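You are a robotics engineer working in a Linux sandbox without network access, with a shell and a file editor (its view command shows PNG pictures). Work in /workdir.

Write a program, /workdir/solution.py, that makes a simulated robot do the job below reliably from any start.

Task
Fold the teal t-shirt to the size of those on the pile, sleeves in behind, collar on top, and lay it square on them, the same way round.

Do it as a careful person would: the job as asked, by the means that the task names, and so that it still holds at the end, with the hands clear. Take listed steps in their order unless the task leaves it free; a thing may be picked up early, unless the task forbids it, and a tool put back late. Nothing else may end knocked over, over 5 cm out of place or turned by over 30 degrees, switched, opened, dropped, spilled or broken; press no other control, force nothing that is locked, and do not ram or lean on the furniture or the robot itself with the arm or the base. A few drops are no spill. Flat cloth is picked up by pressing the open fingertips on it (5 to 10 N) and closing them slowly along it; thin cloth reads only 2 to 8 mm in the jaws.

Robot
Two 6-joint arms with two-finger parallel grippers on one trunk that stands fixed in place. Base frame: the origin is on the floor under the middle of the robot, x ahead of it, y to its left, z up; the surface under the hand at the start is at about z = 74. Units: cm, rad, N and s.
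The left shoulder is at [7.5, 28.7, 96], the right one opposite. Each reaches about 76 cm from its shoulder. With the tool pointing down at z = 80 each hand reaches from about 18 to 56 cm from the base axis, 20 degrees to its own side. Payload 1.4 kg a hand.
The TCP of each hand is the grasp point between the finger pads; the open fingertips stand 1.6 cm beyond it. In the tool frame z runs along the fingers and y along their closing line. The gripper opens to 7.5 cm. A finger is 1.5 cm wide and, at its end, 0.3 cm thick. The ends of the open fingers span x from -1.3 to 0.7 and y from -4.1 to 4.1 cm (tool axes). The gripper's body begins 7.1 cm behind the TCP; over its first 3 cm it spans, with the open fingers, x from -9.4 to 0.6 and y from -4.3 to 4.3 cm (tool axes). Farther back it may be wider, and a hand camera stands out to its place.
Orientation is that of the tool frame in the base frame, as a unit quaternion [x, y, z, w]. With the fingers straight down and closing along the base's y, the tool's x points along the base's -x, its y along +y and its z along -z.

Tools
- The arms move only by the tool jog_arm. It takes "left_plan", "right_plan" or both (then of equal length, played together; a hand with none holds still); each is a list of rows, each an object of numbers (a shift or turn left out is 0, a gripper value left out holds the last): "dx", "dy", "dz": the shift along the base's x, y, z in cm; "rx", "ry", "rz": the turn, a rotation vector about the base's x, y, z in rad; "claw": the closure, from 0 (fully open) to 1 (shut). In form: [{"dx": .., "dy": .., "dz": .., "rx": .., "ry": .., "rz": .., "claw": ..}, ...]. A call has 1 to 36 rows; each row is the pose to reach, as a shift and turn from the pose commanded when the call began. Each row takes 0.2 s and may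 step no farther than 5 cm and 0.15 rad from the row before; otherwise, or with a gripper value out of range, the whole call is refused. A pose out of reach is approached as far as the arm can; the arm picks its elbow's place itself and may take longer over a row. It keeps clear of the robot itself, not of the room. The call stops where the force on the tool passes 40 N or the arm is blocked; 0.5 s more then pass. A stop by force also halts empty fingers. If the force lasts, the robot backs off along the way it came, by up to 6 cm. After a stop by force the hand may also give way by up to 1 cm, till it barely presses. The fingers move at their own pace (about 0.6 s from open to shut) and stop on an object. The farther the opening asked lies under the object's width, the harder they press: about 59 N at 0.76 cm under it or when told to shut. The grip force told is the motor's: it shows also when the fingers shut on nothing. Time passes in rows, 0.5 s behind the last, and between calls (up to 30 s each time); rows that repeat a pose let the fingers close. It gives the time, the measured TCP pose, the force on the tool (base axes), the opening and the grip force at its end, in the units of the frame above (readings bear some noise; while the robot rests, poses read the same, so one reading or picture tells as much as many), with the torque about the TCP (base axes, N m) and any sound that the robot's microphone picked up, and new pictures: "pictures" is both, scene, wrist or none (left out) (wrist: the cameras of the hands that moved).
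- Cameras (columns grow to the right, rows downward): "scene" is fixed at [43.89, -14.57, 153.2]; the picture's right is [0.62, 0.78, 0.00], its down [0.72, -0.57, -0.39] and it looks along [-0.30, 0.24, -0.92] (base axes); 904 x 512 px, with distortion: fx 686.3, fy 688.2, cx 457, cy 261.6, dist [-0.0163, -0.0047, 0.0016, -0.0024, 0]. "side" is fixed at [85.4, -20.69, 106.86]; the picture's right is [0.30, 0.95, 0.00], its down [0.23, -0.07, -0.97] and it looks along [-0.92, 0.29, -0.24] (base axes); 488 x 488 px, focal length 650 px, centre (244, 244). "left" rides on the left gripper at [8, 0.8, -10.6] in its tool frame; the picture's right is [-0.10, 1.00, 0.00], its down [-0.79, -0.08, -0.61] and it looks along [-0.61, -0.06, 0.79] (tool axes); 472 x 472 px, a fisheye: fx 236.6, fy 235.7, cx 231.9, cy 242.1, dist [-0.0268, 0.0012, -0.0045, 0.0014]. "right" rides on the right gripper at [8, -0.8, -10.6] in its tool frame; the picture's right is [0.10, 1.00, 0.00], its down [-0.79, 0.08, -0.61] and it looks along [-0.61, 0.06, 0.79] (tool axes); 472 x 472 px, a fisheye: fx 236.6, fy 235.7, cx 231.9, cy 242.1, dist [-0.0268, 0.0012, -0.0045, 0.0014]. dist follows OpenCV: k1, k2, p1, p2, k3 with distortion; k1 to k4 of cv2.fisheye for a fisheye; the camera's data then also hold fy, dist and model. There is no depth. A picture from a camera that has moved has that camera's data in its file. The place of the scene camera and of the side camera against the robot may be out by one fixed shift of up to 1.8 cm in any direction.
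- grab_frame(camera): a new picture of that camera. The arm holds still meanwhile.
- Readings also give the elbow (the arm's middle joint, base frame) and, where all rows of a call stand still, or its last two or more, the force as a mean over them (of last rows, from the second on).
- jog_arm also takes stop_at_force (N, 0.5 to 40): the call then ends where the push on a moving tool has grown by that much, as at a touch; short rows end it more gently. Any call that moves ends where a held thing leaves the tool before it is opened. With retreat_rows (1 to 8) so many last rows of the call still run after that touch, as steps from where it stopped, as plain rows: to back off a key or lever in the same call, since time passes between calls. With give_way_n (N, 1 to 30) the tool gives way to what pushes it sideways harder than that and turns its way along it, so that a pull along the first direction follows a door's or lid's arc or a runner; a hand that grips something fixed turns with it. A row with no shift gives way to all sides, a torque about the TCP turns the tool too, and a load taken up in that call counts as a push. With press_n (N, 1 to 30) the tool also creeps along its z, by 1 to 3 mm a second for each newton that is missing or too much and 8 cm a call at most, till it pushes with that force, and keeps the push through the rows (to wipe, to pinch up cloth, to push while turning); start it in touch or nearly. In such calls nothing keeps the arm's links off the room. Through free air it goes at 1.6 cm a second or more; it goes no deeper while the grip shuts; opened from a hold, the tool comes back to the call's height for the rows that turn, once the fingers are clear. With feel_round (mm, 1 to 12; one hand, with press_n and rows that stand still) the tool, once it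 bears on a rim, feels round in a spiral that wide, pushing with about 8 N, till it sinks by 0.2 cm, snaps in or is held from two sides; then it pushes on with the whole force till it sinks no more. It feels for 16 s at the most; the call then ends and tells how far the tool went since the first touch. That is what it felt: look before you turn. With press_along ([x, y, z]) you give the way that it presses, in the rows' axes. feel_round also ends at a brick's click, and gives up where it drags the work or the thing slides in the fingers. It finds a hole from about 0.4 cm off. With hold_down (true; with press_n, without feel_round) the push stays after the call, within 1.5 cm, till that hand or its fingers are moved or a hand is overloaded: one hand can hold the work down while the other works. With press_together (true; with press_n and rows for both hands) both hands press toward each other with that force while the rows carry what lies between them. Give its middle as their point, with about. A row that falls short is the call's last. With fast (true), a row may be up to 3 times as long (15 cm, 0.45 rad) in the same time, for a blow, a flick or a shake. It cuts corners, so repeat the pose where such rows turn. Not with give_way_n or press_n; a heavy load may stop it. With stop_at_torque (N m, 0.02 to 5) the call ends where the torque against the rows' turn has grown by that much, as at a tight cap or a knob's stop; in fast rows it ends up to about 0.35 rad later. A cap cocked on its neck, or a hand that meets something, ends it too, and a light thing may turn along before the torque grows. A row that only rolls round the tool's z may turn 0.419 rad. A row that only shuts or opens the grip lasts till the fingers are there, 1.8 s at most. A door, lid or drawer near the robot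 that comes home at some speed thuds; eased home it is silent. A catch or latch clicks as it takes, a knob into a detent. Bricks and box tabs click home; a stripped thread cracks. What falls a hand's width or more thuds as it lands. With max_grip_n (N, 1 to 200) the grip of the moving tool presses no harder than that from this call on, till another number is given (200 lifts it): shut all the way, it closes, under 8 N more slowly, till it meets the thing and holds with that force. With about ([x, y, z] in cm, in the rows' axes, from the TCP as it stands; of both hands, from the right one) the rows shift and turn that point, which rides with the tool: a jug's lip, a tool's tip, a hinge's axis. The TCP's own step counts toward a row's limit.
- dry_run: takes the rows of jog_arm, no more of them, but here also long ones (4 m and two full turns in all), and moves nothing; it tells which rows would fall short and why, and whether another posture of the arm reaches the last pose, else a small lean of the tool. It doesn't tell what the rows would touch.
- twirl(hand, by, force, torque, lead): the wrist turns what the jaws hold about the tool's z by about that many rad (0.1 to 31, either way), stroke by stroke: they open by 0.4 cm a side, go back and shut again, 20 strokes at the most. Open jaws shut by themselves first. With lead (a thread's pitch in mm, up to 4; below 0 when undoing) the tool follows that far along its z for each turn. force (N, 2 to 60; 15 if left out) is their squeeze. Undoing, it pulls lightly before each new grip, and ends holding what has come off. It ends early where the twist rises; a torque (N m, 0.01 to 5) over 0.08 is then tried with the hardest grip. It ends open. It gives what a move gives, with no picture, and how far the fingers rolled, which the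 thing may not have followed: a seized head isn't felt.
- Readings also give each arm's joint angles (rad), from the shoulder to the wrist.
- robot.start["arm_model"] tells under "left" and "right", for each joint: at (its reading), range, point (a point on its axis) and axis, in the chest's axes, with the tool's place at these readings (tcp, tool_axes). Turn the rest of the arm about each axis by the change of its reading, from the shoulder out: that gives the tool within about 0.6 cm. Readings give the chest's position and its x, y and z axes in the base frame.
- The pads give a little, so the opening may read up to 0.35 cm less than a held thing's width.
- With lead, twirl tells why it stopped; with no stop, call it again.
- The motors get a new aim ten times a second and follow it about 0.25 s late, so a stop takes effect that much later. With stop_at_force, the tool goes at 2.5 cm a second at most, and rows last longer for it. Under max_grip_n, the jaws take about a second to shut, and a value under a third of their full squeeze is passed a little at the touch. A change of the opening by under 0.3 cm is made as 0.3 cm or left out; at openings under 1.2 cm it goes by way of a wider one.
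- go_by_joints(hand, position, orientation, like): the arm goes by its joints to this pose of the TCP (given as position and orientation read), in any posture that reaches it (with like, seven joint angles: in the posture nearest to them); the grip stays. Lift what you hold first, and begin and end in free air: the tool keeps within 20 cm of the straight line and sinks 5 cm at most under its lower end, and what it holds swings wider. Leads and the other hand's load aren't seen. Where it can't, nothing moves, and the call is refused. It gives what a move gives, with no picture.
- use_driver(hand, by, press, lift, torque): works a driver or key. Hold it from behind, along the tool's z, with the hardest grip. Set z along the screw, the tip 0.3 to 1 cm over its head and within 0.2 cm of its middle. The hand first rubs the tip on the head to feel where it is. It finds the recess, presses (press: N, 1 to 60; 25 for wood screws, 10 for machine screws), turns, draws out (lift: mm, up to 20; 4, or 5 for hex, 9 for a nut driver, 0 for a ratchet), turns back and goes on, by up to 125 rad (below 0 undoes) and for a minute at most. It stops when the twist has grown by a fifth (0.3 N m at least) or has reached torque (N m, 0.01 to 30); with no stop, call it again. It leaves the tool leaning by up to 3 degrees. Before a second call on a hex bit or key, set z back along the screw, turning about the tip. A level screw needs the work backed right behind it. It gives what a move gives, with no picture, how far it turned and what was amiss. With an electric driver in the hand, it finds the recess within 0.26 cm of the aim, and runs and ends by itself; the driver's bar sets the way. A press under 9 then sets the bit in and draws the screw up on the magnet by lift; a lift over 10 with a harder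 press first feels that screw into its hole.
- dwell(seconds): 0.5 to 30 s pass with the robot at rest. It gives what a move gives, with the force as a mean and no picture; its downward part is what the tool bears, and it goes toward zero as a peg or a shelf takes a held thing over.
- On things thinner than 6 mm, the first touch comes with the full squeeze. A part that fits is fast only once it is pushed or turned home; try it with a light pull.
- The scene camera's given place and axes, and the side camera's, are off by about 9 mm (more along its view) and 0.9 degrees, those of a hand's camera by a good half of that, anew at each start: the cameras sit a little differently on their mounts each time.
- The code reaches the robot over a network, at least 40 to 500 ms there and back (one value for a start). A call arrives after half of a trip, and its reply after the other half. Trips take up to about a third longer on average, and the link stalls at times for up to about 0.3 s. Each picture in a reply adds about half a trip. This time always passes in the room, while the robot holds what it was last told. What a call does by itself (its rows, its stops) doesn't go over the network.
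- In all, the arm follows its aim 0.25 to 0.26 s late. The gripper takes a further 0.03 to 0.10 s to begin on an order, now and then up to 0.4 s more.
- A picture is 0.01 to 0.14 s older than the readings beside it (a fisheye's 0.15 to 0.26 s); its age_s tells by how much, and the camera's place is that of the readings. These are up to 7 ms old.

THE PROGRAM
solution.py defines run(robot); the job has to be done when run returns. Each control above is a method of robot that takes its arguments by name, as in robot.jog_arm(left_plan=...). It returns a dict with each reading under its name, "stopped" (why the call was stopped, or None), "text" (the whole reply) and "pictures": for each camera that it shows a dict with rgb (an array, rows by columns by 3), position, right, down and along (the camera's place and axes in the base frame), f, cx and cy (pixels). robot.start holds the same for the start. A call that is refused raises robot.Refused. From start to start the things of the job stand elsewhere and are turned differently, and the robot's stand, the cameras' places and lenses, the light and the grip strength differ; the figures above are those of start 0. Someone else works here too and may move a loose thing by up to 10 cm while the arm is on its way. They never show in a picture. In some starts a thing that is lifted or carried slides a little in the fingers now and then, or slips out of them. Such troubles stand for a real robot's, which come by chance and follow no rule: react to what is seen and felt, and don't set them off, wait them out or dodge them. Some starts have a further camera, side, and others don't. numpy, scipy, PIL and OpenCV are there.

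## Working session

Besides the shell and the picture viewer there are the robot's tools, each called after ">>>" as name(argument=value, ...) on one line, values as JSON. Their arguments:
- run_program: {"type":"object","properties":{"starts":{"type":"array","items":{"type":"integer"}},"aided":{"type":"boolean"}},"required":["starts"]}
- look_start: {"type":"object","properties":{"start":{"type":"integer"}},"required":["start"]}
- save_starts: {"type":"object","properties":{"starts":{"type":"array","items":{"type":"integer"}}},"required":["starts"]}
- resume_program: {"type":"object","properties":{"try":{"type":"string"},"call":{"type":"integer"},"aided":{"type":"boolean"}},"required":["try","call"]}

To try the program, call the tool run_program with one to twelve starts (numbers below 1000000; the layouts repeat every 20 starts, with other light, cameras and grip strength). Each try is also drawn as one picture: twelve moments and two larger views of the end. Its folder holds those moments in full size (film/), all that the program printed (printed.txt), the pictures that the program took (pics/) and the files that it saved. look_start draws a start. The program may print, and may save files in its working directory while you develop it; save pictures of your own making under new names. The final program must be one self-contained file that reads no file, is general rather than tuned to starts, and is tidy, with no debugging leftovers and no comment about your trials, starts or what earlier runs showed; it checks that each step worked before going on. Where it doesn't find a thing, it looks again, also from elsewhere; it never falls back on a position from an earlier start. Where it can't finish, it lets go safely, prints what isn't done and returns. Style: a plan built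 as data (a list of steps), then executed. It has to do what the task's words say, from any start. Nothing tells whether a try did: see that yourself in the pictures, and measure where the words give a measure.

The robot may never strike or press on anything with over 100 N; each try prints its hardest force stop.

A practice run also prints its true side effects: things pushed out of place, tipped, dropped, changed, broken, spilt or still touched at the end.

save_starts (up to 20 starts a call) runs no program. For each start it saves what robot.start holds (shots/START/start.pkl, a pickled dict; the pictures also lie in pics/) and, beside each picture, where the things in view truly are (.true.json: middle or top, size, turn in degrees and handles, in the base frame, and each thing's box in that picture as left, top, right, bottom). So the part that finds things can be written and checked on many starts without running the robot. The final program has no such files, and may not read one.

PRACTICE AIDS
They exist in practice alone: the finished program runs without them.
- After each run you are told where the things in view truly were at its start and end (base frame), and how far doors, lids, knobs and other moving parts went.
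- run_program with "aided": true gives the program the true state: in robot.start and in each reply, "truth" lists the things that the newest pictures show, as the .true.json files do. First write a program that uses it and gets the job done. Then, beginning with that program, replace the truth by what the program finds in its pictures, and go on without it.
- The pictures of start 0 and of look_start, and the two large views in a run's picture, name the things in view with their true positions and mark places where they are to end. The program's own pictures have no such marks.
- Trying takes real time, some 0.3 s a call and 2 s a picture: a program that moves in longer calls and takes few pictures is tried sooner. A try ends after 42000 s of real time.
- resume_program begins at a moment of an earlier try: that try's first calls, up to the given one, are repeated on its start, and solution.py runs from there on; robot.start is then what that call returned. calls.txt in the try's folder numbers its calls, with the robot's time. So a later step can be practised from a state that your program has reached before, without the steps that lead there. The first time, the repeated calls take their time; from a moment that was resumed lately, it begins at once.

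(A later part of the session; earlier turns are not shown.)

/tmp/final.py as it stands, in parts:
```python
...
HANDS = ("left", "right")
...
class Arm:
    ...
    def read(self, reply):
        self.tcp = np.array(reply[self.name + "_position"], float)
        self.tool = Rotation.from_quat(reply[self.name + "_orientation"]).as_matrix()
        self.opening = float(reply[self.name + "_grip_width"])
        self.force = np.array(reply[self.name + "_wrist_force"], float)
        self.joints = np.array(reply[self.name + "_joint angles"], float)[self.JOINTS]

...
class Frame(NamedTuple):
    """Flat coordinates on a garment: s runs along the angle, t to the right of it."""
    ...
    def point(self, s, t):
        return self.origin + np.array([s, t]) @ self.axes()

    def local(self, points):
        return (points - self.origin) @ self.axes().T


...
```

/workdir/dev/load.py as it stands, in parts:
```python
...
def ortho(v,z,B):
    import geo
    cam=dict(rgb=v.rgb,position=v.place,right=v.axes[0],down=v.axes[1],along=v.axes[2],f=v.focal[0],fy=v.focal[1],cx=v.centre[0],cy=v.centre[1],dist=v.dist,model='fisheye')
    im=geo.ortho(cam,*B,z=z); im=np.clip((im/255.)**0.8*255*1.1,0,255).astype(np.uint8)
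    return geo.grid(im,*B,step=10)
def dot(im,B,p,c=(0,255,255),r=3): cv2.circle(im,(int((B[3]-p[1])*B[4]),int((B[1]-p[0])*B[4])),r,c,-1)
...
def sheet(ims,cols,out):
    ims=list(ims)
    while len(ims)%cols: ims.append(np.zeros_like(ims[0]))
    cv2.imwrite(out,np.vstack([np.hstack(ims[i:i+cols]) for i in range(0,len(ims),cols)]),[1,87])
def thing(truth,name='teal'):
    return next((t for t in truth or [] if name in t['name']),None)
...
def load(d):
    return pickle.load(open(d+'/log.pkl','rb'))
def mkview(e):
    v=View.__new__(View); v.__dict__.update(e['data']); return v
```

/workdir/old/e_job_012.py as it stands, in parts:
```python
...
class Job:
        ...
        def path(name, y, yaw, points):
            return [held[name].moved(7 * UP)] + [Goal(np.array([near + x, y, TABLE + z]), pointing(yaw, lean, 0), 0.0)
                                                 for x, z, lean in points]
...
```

View /workdir/view/g.jpg

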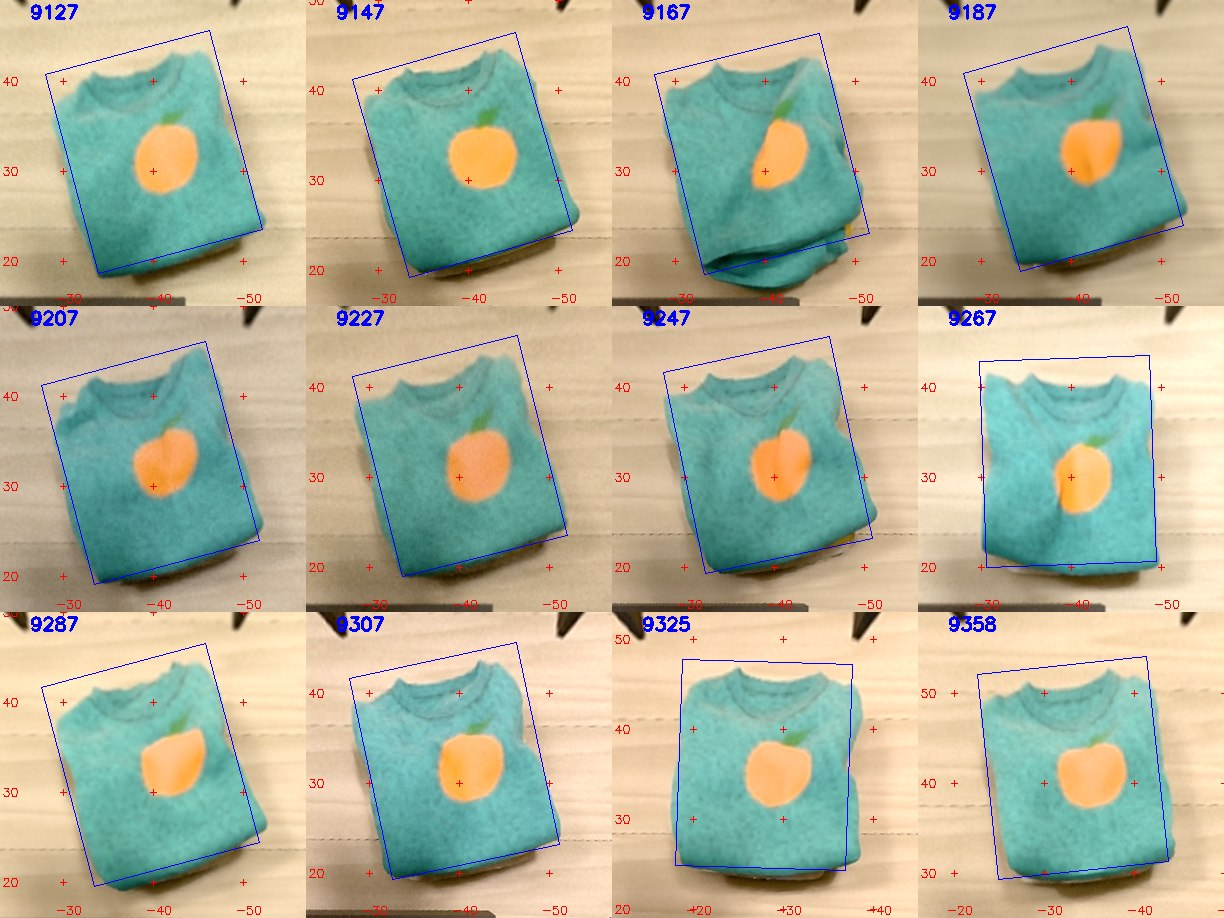

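```bash
cd /workdir; cat > dev/hw.py <<'E'
exec(open('dev/load.py').read())
# hw.py RUNS: the pinch's width in the carry against the hem's fate
R=[]; S=((1,-1),(1,1),(-1,1),(-1,-1))
for run in sys.argv[1:]:
  for d in sorted(glob.glob(f'runs/{run}_*')):
    if not os.path.exists(d+'/log.pkl'): continue
    L=load(d); ix=lambda tag:[i for i,e in enumerate(L) if e.get('tag')==tag]
    H=[i for i in ix('held') if 'carry' in L[i]['where']]
    if not H or not ix('placed'): continue
    tr=lambda i,n='teal': next(thing(x['reply'].get('truth'),n) for x in L[:i][::-1] if 'reply' in x and thing(x['reply'].get('truth'),n))
    ic=[i for i in ix('carry') if i<H[-1]][-1]; C=L[ic]; B=Frame(np.array(C['box'][0]),C['box'][1]); h1=B.local(np.array(tr(ic)['own_corners'])[:2,:2])
    ip=ix('placed')[0]; y=tr(ip,'yellow t'); P=Frame(np.array(y['centre'][:2]),y['yaw']+90); h2=P.local(np.array(tr(ip)['own_corners'])[:2,:2]); w=L[H[-1]]['widths']
    J=[e for e in L[H[-1]:ip] if e['kind']=='jog_arm' and 'left_plan' in e['args']]
    R.append([int(run),int(d.split('start')[-1]),w['left'],w['right'],J[0]['reply']['left_grip_width'],J[1]['reply']['left_grip_width'],J[1]['reply']['right_grip_width'],h2[0,0]-h1[0,0],h2[1,0]-h1[1,0],h1[0,0]-C['spots']['left'][0],h1[0,1]-C['spots']['left'][1],C['openings']['left'],C['openings']['right']])
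R=np.array(R); print(len(R),'run n wL wR wL1 wL2 wR2 dHemL dHemR marginL_s marginL_t openL openR'); f=lambda r:print('%3d %5d'%tuple(r[:2]),' '.join('%5.2f'%v for v in r[2:]))
for r in R[np.argsort(R[:,2])][:16]: f(r)
print('by right'); [f(r) for r in R[np.argsort(R[:,3])][:6]]
print('by drop'); [f(r) for r in R[np.argsort(R[:,7:9].min(1))][:8]]
print(np.round(np.percentile(R[:,2:],[5,50,95],axis=0),2).tolist())
E
python dev/hw.py 033 034 035 036 037 038 039 041 044 045 046 047 049 057; cat > /tmp/s.py <<'E'
exec(open('dev/load.py').read())
ims=[]
for n in (9167,9127):
  L=load(f'runs/057_start{n}'); C=next(e for e in L if e.get('tag')=='carry'); F=Frame(np.array(C['box'][0]),C['box'][1])
  V=[(i,e) for i,e in enumerate(L) if e['kind']=='view']
  for i,e in [x for x in V if 'check_strip' in x[1]['where']][-1:]+[x for x in V if 'check_halved' in x[1]['where']][-1:]+[x for x in V if 'carry' in x[1]['where']][:1]:
    t=next(thing(x['reply'].get('truth')) for x in L[:i][::-1] if 'reply' in x and thing(x['reply'].get('truth')))
    B=[20,50,-14,16,12] if 'strip' not in e['where'] else [20,50,0,30,12]; im=ortho(mkview(e),75,B)
    for p in t['own_corners']: dot(im,B,p,(0,0,255))
    if 'strip' not in e['where']:
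        for h in HANDS: dot(im,B,F.point(*C['spots'][h]))
    ims.append(im)
sheet(ims,3,'view/g.jpg')
E
python /tmp/s.py
```

```text
165 run n wL wR wL1 wL2 wR2 dHemL dHemR marginL_s marginL_t openL openR
 57  9167  0.36  0.78  0.36  0.36  0.73 -18.45 -0.65  3.10  2.73  6.20  7.50
 44  7914  0.44  1.09  0.44  0.42  1.05 -0.62 -0.62  1.86  2.27  6.24  7.50
 36  6472  0.46  0.84  0.43  0.43  0.76  0.21 -1.10  2.53  3.18  5.04  5.04
 34  5793  0.48  1.09  0.45  0.45  1.02 -0.25  0.65 -0.06  2.20  7.49  7.50
 57  9287  0.49  0.99  0.49  0.49  0.90 -2.43 -1.67  2.18  2.12  7.26  7.50
 46  8275  0.50  1.04  0.50  0.47  1.01 -1.73 -1.09  2.30  2.31  6.42  7.50
 33  5367  0.52  1.07  0.52  0.49  1.01  0.64 -0.33  0.85  4.57  7.20  7.50
 39  7095  0.54  0.86  0.54  0.51  0.80 -1.07 -0.77  1.94  2.25  6.74  7.50
 57  9127  0.55  0.78  0.55  0.55  0.74 -1.92 -1.24  1.57  2.42  6.51  5.14
 57  9358  0.56  0.92  0.56  0.52  0.84 -2.54 -2.90  2.40  2.99  6.69  6.56
 41  7437  0.56  0.98  0.54  0.51  0.88 -0.42 -0.72  2.11  1.70  6.22  7.50
 36  6399  0.59  0.85  0.56  0.56  0.81 -19.26 -1.63  2.51  2.44  6.72  6.11
 45  8159  0.59  1.05  0.55  0.55  0.97 -1.33 -0.78  1.59  2.12  6.47  7.24
 49  9093  0.61  0.90  0.58  0.54  0.83 -1.22 -0.90  1.81  1.76  6.67  7.50
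 35  6064  0.62  1.13  0.53  0.52  0.92 -0.16 -0.21  1.64  2.77  6.09  7.50
 46  8325  0.63  0.99  0.59  0.53  0.96 -1.76 -1.35  1.73  1.96  7.36  7.50
by right
 39  7158  0.94  0.54  0.72  0.68  0.52 -0.67 -2.07  2.58  3.32  7.50  4.70
 44  7732  0.70  0.63  0.67  0.67  0.59 -1.41 -4.79  3.93  3.29  7.50  4.72
 39  7005  1.02  0.65  0.88  0.85  0.62 -0.94 -0.55  1.50  3.25  7.50  5.44
 41  7308  1.22  0.66  1.06  1.06  0.63 -0.74 -0.72  1.59  2.30  7.50  4.80
 38  6808  1.63  0.67  0.93  0.85  0.67  0.05  0.25  1.86  2.74  7.50  4.70
 39  7049  0.83  0.67  0.83  0.80  0.61 -1.76 -0.81  2.57  3.12  7.50  4.70
by drop
 36  6448  0.80  2.14  0.44  0.44  0.95 -21.15 -1.81  1.03  3.90  4.69  5.85
 36  6399  0.59  0.85  0.56  0.56  0.81 -19.26 -1.63  2.51  2.44  6.72  6.11
 37  6696  0.71  0.84  0.65  0.65  0.78 -18.63 -0.69  2.65  2.80  7.50  5.28
 57  9167  0.36  0.78  0.36  0.36  0.73 -18.45 -0.65  3.10  2.73  6.20  7.50
 44  7732  0.70  0.63  0.67  0.67  0.59 -1.41 -4.79  3.93  3.29  7.50  4.72
 57  9358  0.56  0.92  0.56  0.52  0.84 -2.54 -2.90  2.40  2.99  6.69  6.56
 45  7927  0.67  1.01  0.64  0.62  0.95 -1.96 -2.46  1.29  2.51  6.86  7.46
 57  9287  0.49  0.99  0.49  0.49  0.90 -2.43 -1.67  2.18  2.12  7.26  7.50
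[[0.55, 0.69, 0.5, 0.49, 0.65, -2.05, -1.66, 1.04, 1.61, 6.26, 4.9], [0.79, 0.91, 0.77, 0.73, 0.84, -0.85, -0.77, 2.11, 2.34, 7.5, 6.94], [1.09, 1.15, 0.9, 0.87, 1.05, 0.21, 0.16, 2.94, 3.59, 7.5, 7.5]]
```

View /workdir/view/g.jpg

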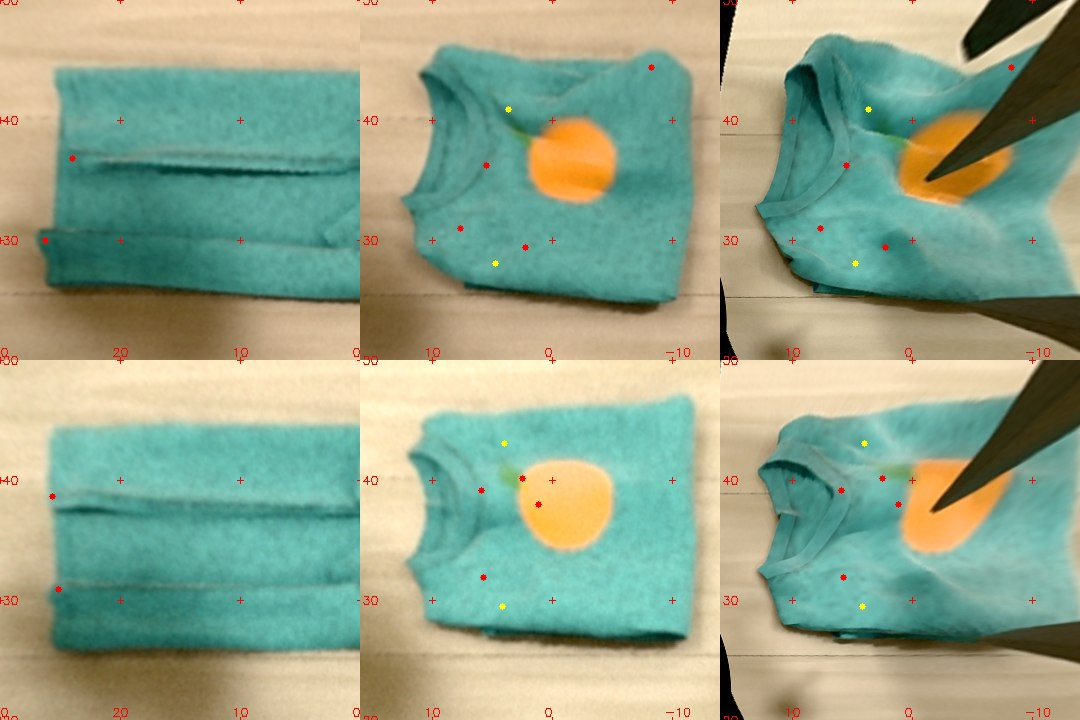

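```bash
cd /workdir && ls src dev old && wc -l src/* && cat dev/final_build.sh && cat src/a_head.py
```

```text
dev:
bl.py
build.sh
ck.py
cl.py
cm.pkl
cm.py
cm_data.py
cm_fit.pkl
cm_fit.py
co.py
collect.py
ct.py
ct2.py
ct3.py
e1.py
e2.py
e3.py
e4.py
e5.py
e6.py
e7.py
e8.py
ed.py
end.py
fake.py
fc.py
fin.py
final.py
final_build.sh
fit1.py
fit2.py
fit3.py
fit4.py
fit5.py
fl.py
fp.py
geo.py
harness.py
hd.py
hg.py
hm.py
hp.py
hv.py
hw.py
kin.py
l7.py
lay.py
lg.sh
lib.py
ln.py
load.py
looks.py
lt.py
manh.py
maps.py
mc.py
mc2.py
mh.py
mh2.py
mh3.py
mh4.py
mont.py
notes.py
o1.py
o2.py
op.py
ov.py
p1.py
p10.py
p11.py
p12.py
p13.py
p14.py
p15.py
p16.py
p17.py
p18.py
p19.py
p2.py
p20.py
p3.py
p4.py
p5.py
p6.py
p7.py
p8.py
p9.py
pr.py
probe.py
probe2.py
probe3.py
pt.py
q.py
q1.py
q2.py
q3.py
q4.py
q5.py
q6.py
q7.py
q8.py
q9.py
ql.py
queue.json
r1.py
rbuild.sh
replan.py
replay.py
res.py
rp2.py
rv.py
seq.py
sl.py
spy.py
spy2.py
sq.py
st.py
sv.py
t1.py
t10.py
t2.py
t3.py
t4.py
t5.py
t6.py
t7.py
t8.py
t9.py
tc.py
tile.py
tr.py
tt.py
tv.py
tw.py
u1.py
u2.py
u3.py
u4.py
u5.py
u6.py
v1.py
v10.py
v11.py
v12.py
v2.py
v3.py
v4.py
v5.py
v6.py
v7.py
v8.py
v9.py
variants.py
w1.py
w2.py
w3.py
w4.py
w5.py
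wd.py
x1.py
x2.py
x3.py
x4.py
x5.py
x6.py
y1.py
y2.py
y3.py
zp.py
zq.py
zr.py
zs.py
zt.py
zw.py

old:
e_job_012.py
e_job_015.py
e_job_z.py
final_040.py
final_050.py
src024
src025
src029
src030
src031
src032
src033
src034
src036
src037
src038
src040
src044
src047
src049
src050
variants_012.py
variants_015.py
variants_z.py

src:
a_head.py
b_view.py
c_arm.py
d_shape.py
e_job.py
   57 src/a_head.py
  150 src/b_view.py
  293 src/c_arm.py
  128 src/d_shape.py
  627 src/e_job.py
 1255 total
cd /workdir; cat src/[a-e]_*.py | grep -v 'note(' > ${1:-solution.py}; python -m py_compile ${1:-solution.py}
"""Fold the teal t-shirt and lay it on the pile.

Lengths are in cm in the robot's base frame, angles in degrees unless noted.
"""
import re
from contextlib import suppress
from functools import partial
from typing import Callable, NamedTuple

import cv2
import numpy as np
from scipy.optimize import least_squares
from scipy.spatial import cKDTree
from scipy.spatial.transform import Rotation

HANDS = ("left", "right")
TABLE = 74.0                # height of the table top
OPEN = 7.5                  # widest opening of a gripper
TIP = 1.6                   # the fingertips stand this far beyond the TCP


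class Trouble(Exception):
    """A step did not work."""


class PastMending(Trouble):
    """A step did not work, and another try cannot put that right."""


class OutOfReach(Trouble):
    """An arm cannot get there."""


def unit(vector):
    return np.asarray(vector, float) / np.linalg.norm(vector)


def at(xy, z):
    return np.array([xy[0], xy[1], z], float)


def bearing(vector):
    return float(np.degrees(np.arctan2(vector[1], vector[0])))


def toward(angle):
    return np.array([np.cos(np.radians(angle)), np.sin(np.radians(angle))])


def turn_matrix(vector):
    return cv2.Rodrigues(np.asarray(vector, float))[0]


def turn_vector(matrix):
    return Rotation.from_matrix(matrix).as_rotvec()
```

```bash
cd /workdir && cat src/e_job.py
```

```text
# ------------------------------------------------------------------ the job

UP = np.array([0, 0, 1.0])
SIDES = {"left": -1, "right": 1}    # on which side of the shirt each hand holds it
PILE_TOP = TABLE + 4.2
PRESS = 7.0                         # N on the fingertips while they pinch
NOTHING = 0.07                      # fingers shut farther than this hold no cloth
TOLERANCE = 2.5                     # of the folded shirt's size and edges against the pile's
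BULGE = np.array([-0.8, 0.6])       # how much longer and wider than it is the soft, folded shirt looks

LEFT_PARKED = Goal(np.array([33.0, 36, 93]), pointing(-30, 5), OPEN)
NEAR_VIEW = Goal(np.array([28.0, -8, 101]), pointing(0, 10), OPEN)
FAR_VIEWS = [Goal(np.array([30.0, -3, 101]), pointing(5, 22), OPEN),
             Goal(np.array([36.0, -7, 99]), pointing(22, 22), OPEN),
             Goal(np.array([36.0, -14, 99]), pointing(0, 22), OPEN)]
SHIRT_VIEWS = FAR_VIEWS + [NEAR_VIEW]
FOLDED_VIEWS = [Goal(np.array([32.0, -1, 99]), pointing(5, 13), OPEN), NEAR_VIEW] + FAR_VIEWS
PILE_VIEWS = [Goal(np.array([34.0, -37, 99]), pointing(0, 15), OPEN),
              Goal(np.array([38.0, -30, 100]), pointing(-10, 22), OPEN),
              Goal(np.array([30.0, -44, 100]), pointing(0, 14), OPEN),
              Goal(np.array([30.0, -22, 100]), pointing(0, 14), OPEN)]

# Coming down on the cloth: height, share of the press.
DESCENT = [(2.5, 0), (1.5, 0), (0.8, 0), (0.3, 0), (-0.1, 0), (-0.1, 0.33), (-0.1, 0.67), (-0.1, 1)]
# Letting go, so that the held end falls over forward: how far on, height.
BRUSH = [(0.5, 0), (1.2, 0), (2.0, 0.2), (3.5, 0.8), (2.5, 9)]

# Taking the shirt up by its near shoulder: yaw, lean, how far in from the edge. The first way is the best,
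# the others keep the hand farther from the robot's body.
LIFTING_WAYS = [(2, 0, 2.3), (-13, -10, 2.3), (-13, -10, 3.8)]
# Laying the shirt out, for the near hem corner and the near shoulder: ahead of the near edge's place, height, lean.
LAYING = {"left": [(18.8, 24, 25), (26.8, 39.5, 50), (26.8, 39.5, 50), (24.8, 31, 40), (6.8, 16.5, 10),
                   (-3.6, 5.4, 0), (-0.45, 3.9, 0), (1.7, 1.8, 0)],
          "right": [(21.1, 23, 25), (29.1, 38.5, 50), (29.1, 38.5, 50), (27.1, 28, 40), (9.1, 11.5, 10),
                    (3.1, 3, 0), (2.4, 2, 0), (2.1, 1.6, 0)]}
HEM_FOLD, SLEEVE_FOLD = 19.1, 18.7      # how far from the near edge the hem and the sleeve are folded over

# Bringing the shoulders over: short of their place, height, share of the turning over, share of the last pose.
OVER = [(24, 17, 0.35, 0), (16.2, 17, 0.57, 0), (7.5, 10, 0.8, 0.2), (2.9, 5, 0.92, 0.8), (0, 2.8, 1, 1)]
# The last pose of each hand: beyond the hem, away from the robot, more lean.
SHOULDERS_DOWN = {"left": (1.1, 0.7, 20), "right": (0.4, 0.7, -13)}
CHEST_PART, HEM_PART = 23.0, 17.2       # how long the two layers of the halved shirt then are
# For a pile at these x, the shoulders go so much less far: over a near pile the right hand cannot lean enough to
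# hold up a long collar end.
SHOULDERS_SHORT = (33, 37), (1.6, 0)
# Ways to do it, the best first: how far out the hands swing; yaw and lean of each hand as it pinches.
HALVING_WAYS = [(outward, *hands) for outward in (0, 2, 4) for hands in (((-70, 20), (72, 24)), ((-85, 28), (80, 20)))]

# Pushing the pile: height of the fingertips; ways to try: their lean, how far beside it they come down.
PUSH_HEIGHT, PUSH_WAYS = 0.9, [(4, 3.0), (15, 3.0), (4, 2.0)]

# Pinching the halved shirt, so that the outer finger scoops up the hidden hem: in from the hem's end, in from
# its side, at most in from the chest's side, how much the opening exceeds twice that, roll of the hand.
HOLD = {"left": (1.7, 2.5, 3.3, 1.8, 0), "right": (1.9, 2.25, 4.4, 0.8, 5)}
GATHERED, TENSION = 0.8, 2.5            # cm that a pinch takes from the shirt's width; N that keep it taut
# How the hands point as they lay it down: heading and least lean of the left; share of its lean that the
# right keeps while the shirt hangs. The first leaves the shirt smoothest, the last leaves the arms most room.
POINTINGS = [(-82, 29, 0.4), (-70, 34, 0.3), (-58, 38, 0.25)]
RIGHT_LEAN = (34.5, 36.2), (22, 34)     # at these x; leaning more, the hand meets the body with its camera
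# Ways to carry it, the best first: how much farther in the left hand pinches; how much sooner the shirt
# is let down; how the hands point there; yaw and lean of each hand as it pinches.
CARRY_WAYS = [(*way, *aims, *hands) for way in ((0, 0), (0, 2.5), (1.2, 0)) for aims in POINTINGS for hands in (
    ((-160, 28), (-15, 24)), ((-160, 18), (-15, 24)), ((-170, 20), (-10, 28)), ((-145, 20), (-25, 28)))]
# The hanging shirt swings as it lands. To make up for that, the hands aim off its place: ahead, to the right
# and turned to the left; each by a fixed part, and a part for every degree that the pile points to the left.
AIM_OFF = np.array([(0.15, 0), (0, 0.03), (-7.7, 0.12)])
DRAWN, NEAREST_HUNG = 4, 19.5           # how far it is drawn over the pile; least x where it hangs clear of the body
# Letting it down: share of the way still to go, height as a share of what hangs, how far it still hangs.
LANDING = [(0.945, 0.95, 1), (0.645, 0.78, 1), (0.31, 0.57, 0.6), (0.09, 0.40, 0.3), (0, 0.2, 0.1)]
# Letting go on the pile: forward, outward, height.
SLIP_OUT = [(0.6, 2.2, 0.65), (0.9, 3.2, 0.95), (1.2, 4.2, 1.75), (1.2, 4.5, 10)]
# Patting it there: the places in its frame; the fingertips' heights over the pile.
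PATS, PAT_HEIGHTS = [(1.5, 3.5), (1.5, -3.5)], (7, 4, 1)


def require(condition, fault, kind=Trouble):
    if not condition:
        raise kind(fault)


def above(frame):
    """A station from which to look down on a folded shirt."""
    return Goal(at(np.clip(frame.origin - [5, 0], [28, -46], [40, -10]), 100), pointing(0, 14), OPEN)


def glide(start, end, part):
    """A frame on the arc from one frame to the other."""
    turn, chord = end.angle - start.angle, end.origin - start.origin
    way = np.linalg.norm(chord) * toward(bearing(chord) + (part - 1) * turn / 2)
    return Frame(start.origin + part * way, start.angle + part * turn)


def arch(start, end, rise):
    """Goals from one place over to the other, as high as the cloth in the hand allows."""
    return [between(start, end, part).moved(UP * rise * (1 - abs(2 * part - 1) ** 1.5))
            for part in np.linspace(0, 1, 9)[1:]]


def brushed(path, way, opening=3.5):
    """The path, and then goals that open the fingers and brush the held end over, along the way."""
    return path + [path[-1].moved(at(far * way, high), opening=opening) for far, high in BRUSH]


def crossed(arm, tip, yaw, turned=0.0, more=0.0):
    """A goal for a hand that holds one of two corners side by side: the hands lean past each other.

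    The more the corners have turned from lying along x to lying along y, the less that is needed.
    """
    out = (tip - arm.points[0])[:2]
    if arm.name == "left":
        least = more + np.interp(np.linalg.norm(out), [30, 58], [30, 48 - 10 * turned])
        return arm.leaning(tip, yaw, least, 70, min(bearing(out), -65 - 1.1 * more))
    return arm.leaning(tip, yaw, more + 28 * (1 - turned), 60, 78 + turned * (bearing(out) - 78))


class Job:
    """What is known of the scene, and the steps of the work with their checks."""

    def __init__(self, robot):
        self.hands = Hands(robot)
        for name in HANDS:
            if name in robot.start["pictures"]:
                self.hands[name].view(robot.start["pictures"][name])
        self.room = -np.inf, np.inf     # from which x to which x the table is clear
        self.seen = None                # the last map: its colours, and what of it was in sight
        self.shirt = None               # the shirt's outline
        self.pile = self.size = None    # a frame from the pile's middle toward its collar; its length and width
        self.hem = None                 # a frame from the middle of the hem, before it was covered; its width
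        self.home = None                # that frame before the pile was slid
        self.beneath = None             # that frame in the shirt's, once the shirt hides the pile

    # -------------------------------------------------------------- looking

    def survey(self, what, find, height, stations):
        """Look from one station after another till the whole thing is in sight."""
        colours, seen = np.zeros(MAP_XY.shape[:2] + (3,), np.uint8), np.zeros(MAP_XY.shape[:2], bool)
        found = None
        for station in stations:
            self.hands.move({"left": [LEFT_PARKED], "right": [station]}, step=4.5, wait=1)
            for name in HANDS:
                self.hands[name].take_stock()
            new, sight = self.hands.view("right").from_above(height)
            kept = seen & (bool(found) | ~sight)
            colours, seen = np.where(kept[..., None], colours, new), kept | sight
            found = find(colours, seen)
            if found and found.hidden < 0.01:
                break
        require(found and found.hidden < 0.1, f"the {what} is not in sight")
        self.seen = colours, seen
        return found

    def look_at_shirt(self, height, stations):
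        self.shirt = self.survey("shirt", partial(find_shirt, farthest=self.room[1]), height, stations)

    def look_at_pile(self):
        stations = ([above(self.pile)] if self.pile else []) + PILE_VIEWS
        if self.beneath:
            self.look_at_shirt(PILE_TOP + 1.3, stations)
            box = self.shirt.box(self.pile.angle)[0]
            self.pile = Frame(box.point(*self.beneath.origin), box.angle + self.beneath.angle)
        else:
            outline = self.survey("pile", find_pile, PILE_TOP - 1.2, stations)
            box, *size = outline.box(bearing(outline.centre - print_on(outline, self.seen[0])))
            self.pile, self.size = Frame(box.point(0.6, -0.15), box.angle - 1.3), np.array(size) + [1.2, 0.8]
        note("pile", pile=self.pile, size=self.size)

    def shirt_frame(self):
        """A frame along the shirt's folded near edge, from the collar toward the hem, and the outline in it."""
        s, t = Frame(self.shirt.centre, 90).local(self.shirt.points).T
        edge = fit_line(self.shirt.points[(s > s.min() + 7) & (s < s.max() - 4) & (t < 0)], 90)
        frame = Frame(edge.point(edge.local(self.shirt.points)[:, 0].min(), 0), edge.angle)
        return frame, frame.local(self.shirt.points)

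    def collar_end(self, angle=90, least=13.6):
        """A frame from the foot of the halved shirt's print, and places across it where the chest ends too soon."""
        box = self.shirt.box(angle)[0]
        frame = Frame(box.point(box.local(self.shirt.print)[:, 0].min(), 0), box.angle)
        s, t = frame.local(self.shirt.points).T
        places = np.linspace(-7, 7, 8)
        ends = np.array([s[np.abs(t - place) < 0.8].max(initial=0) for place in places])
        note("collar", ends=ends)
        return frame, places[ends < least]

    # -------------------------------------------------------------- handling

    def first_possible(self, plan, choices, pinching=True):
        """The first choice whose paths the arms can follow, and these paths."""
        for choice in choices:
            try:
                paths = plan(*choice)
            except OutOfReach:
                note("unreachable", choice=choice)
                continue
            if self.hands.can_do({name: [path[0].moved(6 * UP), path[0]._replace(force=-PRESS * UP)] * pinching + path
                                  for name, path in paths.items()}):
                note("chosen", choice=choice)
                return choice, paths
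        raise OutOfReach("the arms cannot get there together")

    def aim_at(self, grips, height):
        """Look at these places on the shirt from close above. Gives the shift that puts each hand right."""
        self.hands.move({name: [goal.moved(6 * UP)] for name, goal in grips.items()}, step=4.5, wait=1)
        shifts = {}
        for name, goal in grips.items():
            slip, doubt = slip_of(self.hands.view(name), self.shirt, goal.tip, height)
            note("slip", name=name, slip=slip, doubt=doubt, goal=goal)
            require(doubt < 0.55 and np.linalg.norm(slip[:2]) < 3.5, "the shirt is not where it was seen")
            shifts[name] = at(-slip, 0)
        return shifts

    def pinch(self, grips):
        """Come down from close above till the open fingertips press on the cloth, and shut them."""
        self.hands.move({name: [goal.moved(z * UP, force=-part * PRESS * UP) for z, part in DESCENT]
                         for name, goal in grips.items()}, step=2.0)
        for _ in range(4):
            light = [name for name in grips if self.hands[name].force[2] < PRESS]
            if light:
                self.hands.move({name: [self.hands[name].goal.moved(-0.4 * UP)] for name in light})
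        self.hands.move({name: [self.hands[name].goal._replace(opening=0.0)] for name in grips}, wait=4)
        note("held", widths={name: self.hands[name].opening for name in grips})
        require(all(self.hands[name].opening > NOTHING for name in grips), "the fingers shut on nothing")

    def let_go(self, paths):
        """Open the fingers, and only then follow the paths.

        The hands first stop pulling against each other: if one let go sooner, the other would drag the cloth.
        """
        goals = {name: self.hands[name].goal for name in paths}
        if len(goals) > 1:
            line = at(unit((goals["left"].tip - goals["right"].tip)[:2]), 0)
            gaps = [self.hands[name].miss() @ line for name in HANDS]
            ease = max(gaps[1] - gaps[0], 0) / 2
            goals = {name: goal.moved(SIDES[name] * ease * line, force=0 * UP) for name, goal in goals.items()}
        self.hands.move({name: [goal, goal, goal._replace(opening=paths[name][0].opening)]
                         for name, goal in goals.items()}, wait=1)
        self.hands.move(paths, step=3)

    def handle(self, paths, height, legs, steer=None):
        """Pinch the cloth at the first goal of each path, follow it in legs of (goals, cm a row), and let go.

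        Before the last leg, `steer` may give a shift for the rest of the way.
        If the cloth slips or a hand is stopped, what is still held is laid down: where it was, or,
        in the last leg, where it was to go.
        """
        shifts = self.aim_at({name: path[0] for name, path in paths.items()}, height)
        paths = {name: [goal.moved(shifts[name]) for goal in path] for name, path in paths.items()}
        self.pinch({name: path[0] for name, path in paths.items()})
        done = 1
        for number, (count, step) in enumerate(legs, 1):
            if steer and number == len(legs):
                shift = steer()
                paths = {name: [goal.moved(shift) for goal in path] for name, path in paths.items()}
            try:
                self.hands.move({name: path[done:done + count] for name, path in paths.items()}, step)
< truncated lines 255-371 >
..., t), fold, yaw, last in (("left", hem, HEM_FOLD, -180, -180),
                                              ("right", cuff, SLEEVE_FOLD + 0.6 * (collar - 14.3), -18, 0)):
            span = max(t - 1.5 - fold, 3.5)
            if t > self.size[1] + 1.5:
                grip = self.hands[name].upright(at(frame.point(s, t), TABLE + 0.2), frame.angle + yaw, 4.5)
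                end = Goal(at(frame.point(s, t - 2 * span - 0.2), TABLE + 2.2),
                           pointing(frame.angle + last, 25, frame.angle - 90), 0.0)
                paths[name] = brushed([grip] + arch(grip, end, 0.8 * span), toward(frame.angle + 90))
        require(paths, "there is no corner to fold the far side by")
        self.handle(paths, TABLE + 0.5, [(8, 3)])

    def check_strip(self):
        self.look_at_shirt(TABLE + 0.8, FOLDED_VIEWS)
        s, t = self.shirt_frame()[1].T
        note("strip", length=s.max(), widths=[t[np.abs(s - place) < 2].max(initial=0) for place in (7, 15, 23, 31, 39)])
        require(38 < s.max() < 48, "the shirt is rucked up")
        require(t.max() < self.size[1] + 3, "the far side sticks out")

    def fold_in_half(self):
        """Take both shoulders, draw the shirt to the middle of the table and fold the chest over onto the hem."""
        frame, local = self.shirt_frame()
        s, t = local.T
        require(s.max() > 38, "the shirt does not lie at its full length")
        spots = {name: corner(local[s < 8], -0.6, side) + [0.6, -0.8 * side] for name, side in SIDES.items()}
        first = np.mean([spot[0] for spot in spots.values()])
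        hem = np.median(s[(s > s.max() - 4) & (t > 2) & (t < 16)])
        drag = np.clip(frame.point(hem, 9)[1] - 8, 8, 22)
        land = hem - drag - first - np.interp(self.pile.origin[0], *SHOULDERS_SHORT)
        width = np.percentile(t[s > hem - 5], 90)
        self.hem = Frame(frame.point(hem - drag, width / 2), frame.angle), width
        note("half", width=width, frame=frame, spots=spots, hem=hem, drag=drag, land=land)
        stages = [(first - 0.5, 5, 0, 0), (first - drag + 6, 15, 0, 0)]
        stages += [(land - short, z, over, last) for short, z, over, last in OVER]

        def plan(outward, *hands):
            paths = {}
            for name, (yaw, lean) in zip(HANDS, hands):
                arm, (s, t), yaw = self.hands[name], spots[name], yaw + frame.angle - 90
                path = [arm.upright(at(frame.point(s, t), TABLE + 0.3), yaw, 3.6, lean)]
                for along, z, over, last in stages:
                    beyond, away, more = SHOULDERS_DOWN[name]
                    place = frame.point(along + (1 - 2 * over) * (s - first) + over * beyond,
                                        t + (1 - last) * (outward + 0.5) + last * away)
                    path.append(crossed(arm, at(place, TABLE + z), yaw, more=last * more))
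                paths[name] = brushed(path, toward(frame.angle), 3.0)
            return paths

        _, paths = self.first_possible(plan, HALVING_WAYS)
        self.handle(paths, TABLE + 0.8, [(2, 3), (3, 3), (2, 3)], self.follow_hem)

    def follow_hem(self):
        """Look how far the hem has drifted while it was drawn along. Gives the shoulders' shift for that."""
        hem, width = self.hem
        shirt = find_shirt(*self.hands.view("left").from_above(TABLE + 0.5), self.room[1])
        s, t = hem.local(shirt.edge if shirt else np.zeros((0, 2))).T
        drifts = t[(s > -6.5) & (s < -2.5) & (np.abs(t + width / 2) < 3.5)] + width / 2
        drift = np.array([np.clip(s.max() + 0.9, -1.2, 1.2), np.median(drifts)] if len(drifts) > 7 else [0, 0])
        self.hem = Frame(hem.point(*drift), hem.angle), width
        note("drift", drift=drift, count=len(drifts), end=s.max(initial=-99), hem=self.hem[0])
        return at(0.7 * drift @ hem.axes(), 0)

    def check_halved(self):
        self.look_at_shirt(TABLE + 1.5, FOLDED_VIEWS)
        _, length, width = self.shirt.box(90)
        note("halved", length=length, width=width)
        require(17 < length < 28 and width < 26 and len(self.shirt.print) > 40, "the chest does not lie on the hem")

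    def smooth_collar(self):
        """Where the collar has stayed folded back, stroke it forward."""
        frame, short = self.collar_end()
        if len(short) > 1:
            t = np.clip(short.mean(), -3.5, 3.5)
            path = [self.hands["right"].upright(at(frame.point(s, t), TABLE + z), frame.angle - 10, 7.0, 35)
                    for s, z in ((0, 11), (0.5, 4.5), (2, 3), (9, 3), (15, 2.7), (18, 3), (18.5, 12))]
            for leg in (path[:3], path[3:4], path[4:]):
                self.hands.move({"right": leg}, step=2.5)
            self.check_halved()

    def check_collar(self):
        require(len(self.collar_end()[1]) <= 1, "the collar is folded back")

    def unhandiness(self, pile):
        """By how many cm a pile with this frame lies too far, too near or too close to the shirt to lay it there."""
        length, width = self.size
        nearest = min(pile.point(s * length / 2, t * width / 2)[0] for s in (-1, 1) for t in (-1, 1))
        front, back = (np.linalg.norm(pile.point(s, 2 - width / 2) - self.hands["left"].points[0, :2])
                       for s in (length / 2 - 2, -length / 2))
        gap = (-pile.local(self.shirt.points[::4])[:, 1]).min() - width / 2
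        return np.maximum([front - 64, back - 59, max(26, self.room[0] + 1) - nearest, 2 - gap], 0) @ [1, 0.5, 0.7, 2]

    def bring_pile_near(self):
        """The left hand cannot reach across to most places of the pile: slide the pile toward it."""
        self.slide_pile(self.unhandiness)

    def check_pile_near(self):
        require(self.unhandiness(self.pile) < 9, "the pile is out of the left hand's reach")

    def holds(self, box, length):
        """For each hand, the place in the halved shirt's frame at which to pinch all its layers, and the opening."""
        local, (hem, hem_width), spots, openings = box.local(self.shirt.points), self.hem, {}, {}
        hem_end = HEM_PART - 0.35 * max(length - CHEST_PART, -2) - length / 2   # a longer chest leaves less for the hem
        for name, side in SIDES.items():
            from_end, from_side, most, spare, _ = HOLD[name]
            s = hem_end - from_end
            edge = np.median(local[(np.abs(local[:, 0] - s + 1) < 1.5) & (side * local[:, 1] > 5), 1])
            beyond_hem = side * hem.local(box.point(s, edge))[1] - hem_width / 2
            inside = np.clip(from_side + beyond_hem, from_side - 0.3, most)
            spots[name], openings[name] = np.array([s, edge - side * inside]), min(2 * inside + spare, OPEN)
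        return spots, openings

    def carry_over(self):
        """Pinch all layers below both shoulders, lift the folded shirt and draw it onto the pile."""
        box, length, _ = self.shirt.box(90)
        spots, openings = self.holds(box, length)
        s = np.mean([spot[0] for spot in spots.values()])
        hang, start = s + length / 2, Frame(box.point(s, 0), box.angle)
        onward, aside, twist = AIM_OFF @ [1, self.pile.angle]
        place = Frame(self.pile.point(hang - max(length, 21) / 2 + onward, aside), self.pile.angle + twist)
        note("carry", place=place, hang=hang, openings=openings, box=box, length=length, width=_, spots=spots, pile=self.pile)

        def stages(sooner):
            """The hands' middle, their height, the share of the turn to the pile's way, how far the shirt hangs."""
            drawn = min(DRAWN, place.origin[0] - hang - NEAREST_HUNG) - sooner
            lifted, hung, down = start.point(-0.6 * hang, 0), place.point(-hang - drawn, 0), place.point(-1, 0)
            return [(start.point(-0.5, 0), TABLE + 6, 0, 0), (start.point(-0.3 * hang, 0), TABLE + 0.75 * hang, 0, 0.3),
                    (lifted, TABLE + hang + 3, 0.1, 0.6),
                    *((lifted + part * (hung - lifted), PILE_TOP + hang + 3.2, turn, 1)
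                      for part, turn in ((0.3, 0.45), (0.65, 0.85), (1, 1))),
                    *((down + part * (hung - down), PILE_TOP + high * hang, 1, hangs) for part, high, hangs in LANDING),
                    (place.origin, PILE_TOP + 2.6, 1, 0)]

        def plan(inward, sooner, heading, least, share, *hands):
            paths, pitch = {}, np.interp(place.origin[0], *RIGHT_LEAN)
            for (name, side), (yaw, lean) in zip(SIDES.items(), hands):
                arm, (ahead, t) = self.hands[name], spots[name] - [s, -inward * (name == "left")]
                grip = arm.upright(at(start.point(ahead, t), TABLE + 0.6), start.angle + yaw, openings[name], lean)
                roll = turn_matrix(np.radians(HOLD[name][-1]) * side * at(start.axes()[0], 0))
                path = [grip._replace(tool=roll @ grip.tool)]
                for middle, z, turn, hangs in stages(sooner):
                    frame = Frame(middle, start.angle + turn * (place.angle - start.angle))
                    tip = at(frame.point(ahead * (1 - hangs), t - side * GATHERED), z + ahead * hangs)
                    if turn < 1:
                        goal = crossed(arm, tip, frame.angle + yaw, turn ** 2)
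                    elif name == "left":
                        goal = arm.leaning(tip, frame.angle + yaw, least + (38 - least) * hangs, 70,
                                           frame.angle + heading + min(-75 - heading, 0) * hangs)
                    else:
                        goal = arm.leaning(tip, frame.angle + yaw, pitch * (1 - (1 - share) * hangs), 70, frame.angle)
                    path.append(goal._replace(force=at(side * TENSION * frame.axes()[1], 0)))
                paths[name] = path + [goal.moved(at(np.array([on, side * out]) @ place.axes(), z), opening=3.5)
                                      for on, out, z in SLIP_OUT]
            return paths

        _, paths = self.first_possible(plan, CARRY_WAYS)
        self.handle(paths, TABLE + 1.5, [(3, 3)] * 4)

    def check_on_pile(self):
        """The shirt hides the pile: keep in mind how the pile lies under it."""
        self.look_at_shirt(PILE_TOP + 1.3, [above(self.pile)] + PILE_VIEWS)
        box = self.shirt.box(self.pile.angle)[0]
        if np.linalg.norm(box.origin - self.pile.origin) > 15:
            self.check_halved()
            self.look_at_pile()
            raise Trouble("the shirt still lies on the table")
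        self.beneath = Frame(box.local(self.pile.origin), self.pile.angle - box.angle)

    def pat_flat(self):
        """Press down the arch that the chest makes as it is laid down."""
        arm, box = self.hands["right"], self.shirt.box(self.pile.angle)[0]
        for spot in PATS:
            high, low, down = (arm.upright(at(box.point(*spot), PILE_TOP + z), box.angle + 90, 7) for z in PAT_HEIGHTS)
            self.hands.move({"right": [high, low]}, step=4)
            self.hands.move({"right": [down]}, step=1, wait=1)
            note("pat", force=arm.force, miss=arm.miss())
            self.hands.move({"right": [low, high]}, step=2)

    def check_neat(self):
        self.check_on_pile()
        box, length, width = self.shirt.box(self.pile.angle)
        due = self.size + BULGE
        low, high = np.percentile(self.pile.local(self.shirt.points), [3, 97], axis=0)
        bare = (yellowness(self.seen[0]) > 1) & ~self.shirt.mask & (np.abs(box.local(MAP_XY)) < 20).all(-1)
        note("placed", beneath=self.beneath, overhang=np.array([-low, high]) - due / 2, size=[length, width] - due, fill=self.shirt.area / length / width, bare=cv2.erode(np.uint8(bare), np.ones((17, 17))).sum())
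        for holds, fault in ((np.abs([-low, high] - due / 2).max() < TOLERANCE, "its edges are off the pile's"),
                             (np.abs([length, width] - due).max() < TOLERANCE, "it has not the pile's size"),
                             (self.shirt.area > 0.9 * length * width, "it is not square"),
                             (not cv2.erode(np.uint8(bare), np.ones((21, 21))).any(), "it does not cover the pile"),
                             (len(self.shirt.print) > 40, "its chest is not on top")):
            require(holds, fault, PastMending)
        require(len(self.collar_end(box.angle, 11.8)[1]) <= 4, "its collar has rolled under", PastMending)

    def displacement(self, pile):
        """By how many cm a pile with this frame is out of its place, 10 degrees counting as 1."""
        return np.linalg.norm(pile.origin - self.home.origin) + abs(pile.angle - self.home.angle) / 10

    def put_pile_back(self):
        if self.home:
            self.slide_pile(self.displacement)

    def check_pile_back(self):
        self.home and note("back", off=self.pile.local(self.home.origin), turn=self.home.angle - self.pile.angle)
        require(not self.home or np.linalg.norm(self.pile.origin - self.home.origin) < 4.5
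                and abs(self.pile.angle - self.home.angle) < 25, "the pile is not back in its place")


# ------------------------------------------------------------------ the plan

class Step(NamedTuple):
    what: str
    do: Callable
    check: Callable
    anyway: bool = False    # done also after an earlier step has failed


PLAN = [
    Step("find the shirt and the pile", Job.find_things, Job.check_found),
    Step("lay the shirt out, its near side folded in", Job.lay_out, Job.check_laid_out),
    Step("fold the far side in", Job.fold_far_side, Job.check_strip),
    Step("fold the shirt in half", Job.fold_in_half, Job.check_halved),
    Step("smooth the collar", Job.smooth_collar, Job.check_collar),
    Step("slide the pile into reach of both hands", Job.bring_pile_near, Job.check_pile_near),
    Step("lay the shirt on the pile", Job.carry_over, Job.check_on_pile),
    Step("leave it smooth and square there", Job.pat_flat, Job.check_neat),
    Step("slide the pile back to its place", Job.put_pile_back, Job.check_pile_back, anyway=True),
]


def fault_in(action, job):
    """Do it. If it goes wrong, free the hands and give the reason."""
    try:
        action(job)
    except (Trouble, ValueError, IndexError, cv2.error) as trouble:
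        note("trouble", text=traceback.format_exc()[-700:])
        job.clear_hands()
        return trouble if isinstance(trouble, Trouble) else Trouble("the shirt's outline cannot be made out")
    return None


def attempt(step, job):
    """Do the step till its check passes, three times at most. Gives what is then still amiss, or None."""
    for _ in range(3):
        mishap = fault_in(step.do, job)
        if mishap:
            print(f"While trying to {step.what}: {mishap}.")
        fault = fault_in(step.check, job)
        if not fault or isinstance(fault, PastMending):
            break
    return fault


def run(robot):
    job, undone = Job(robot), []
    for step in PLAN:
        fault = attempt(step, job) if step.anyway or not undone else "an earlier step failed"
        if fault:
            undone.append(f"Not done: {step.what} ({fault}).")
    print("\n".join(undone) or "The shirt lies folded on the pile.")
```

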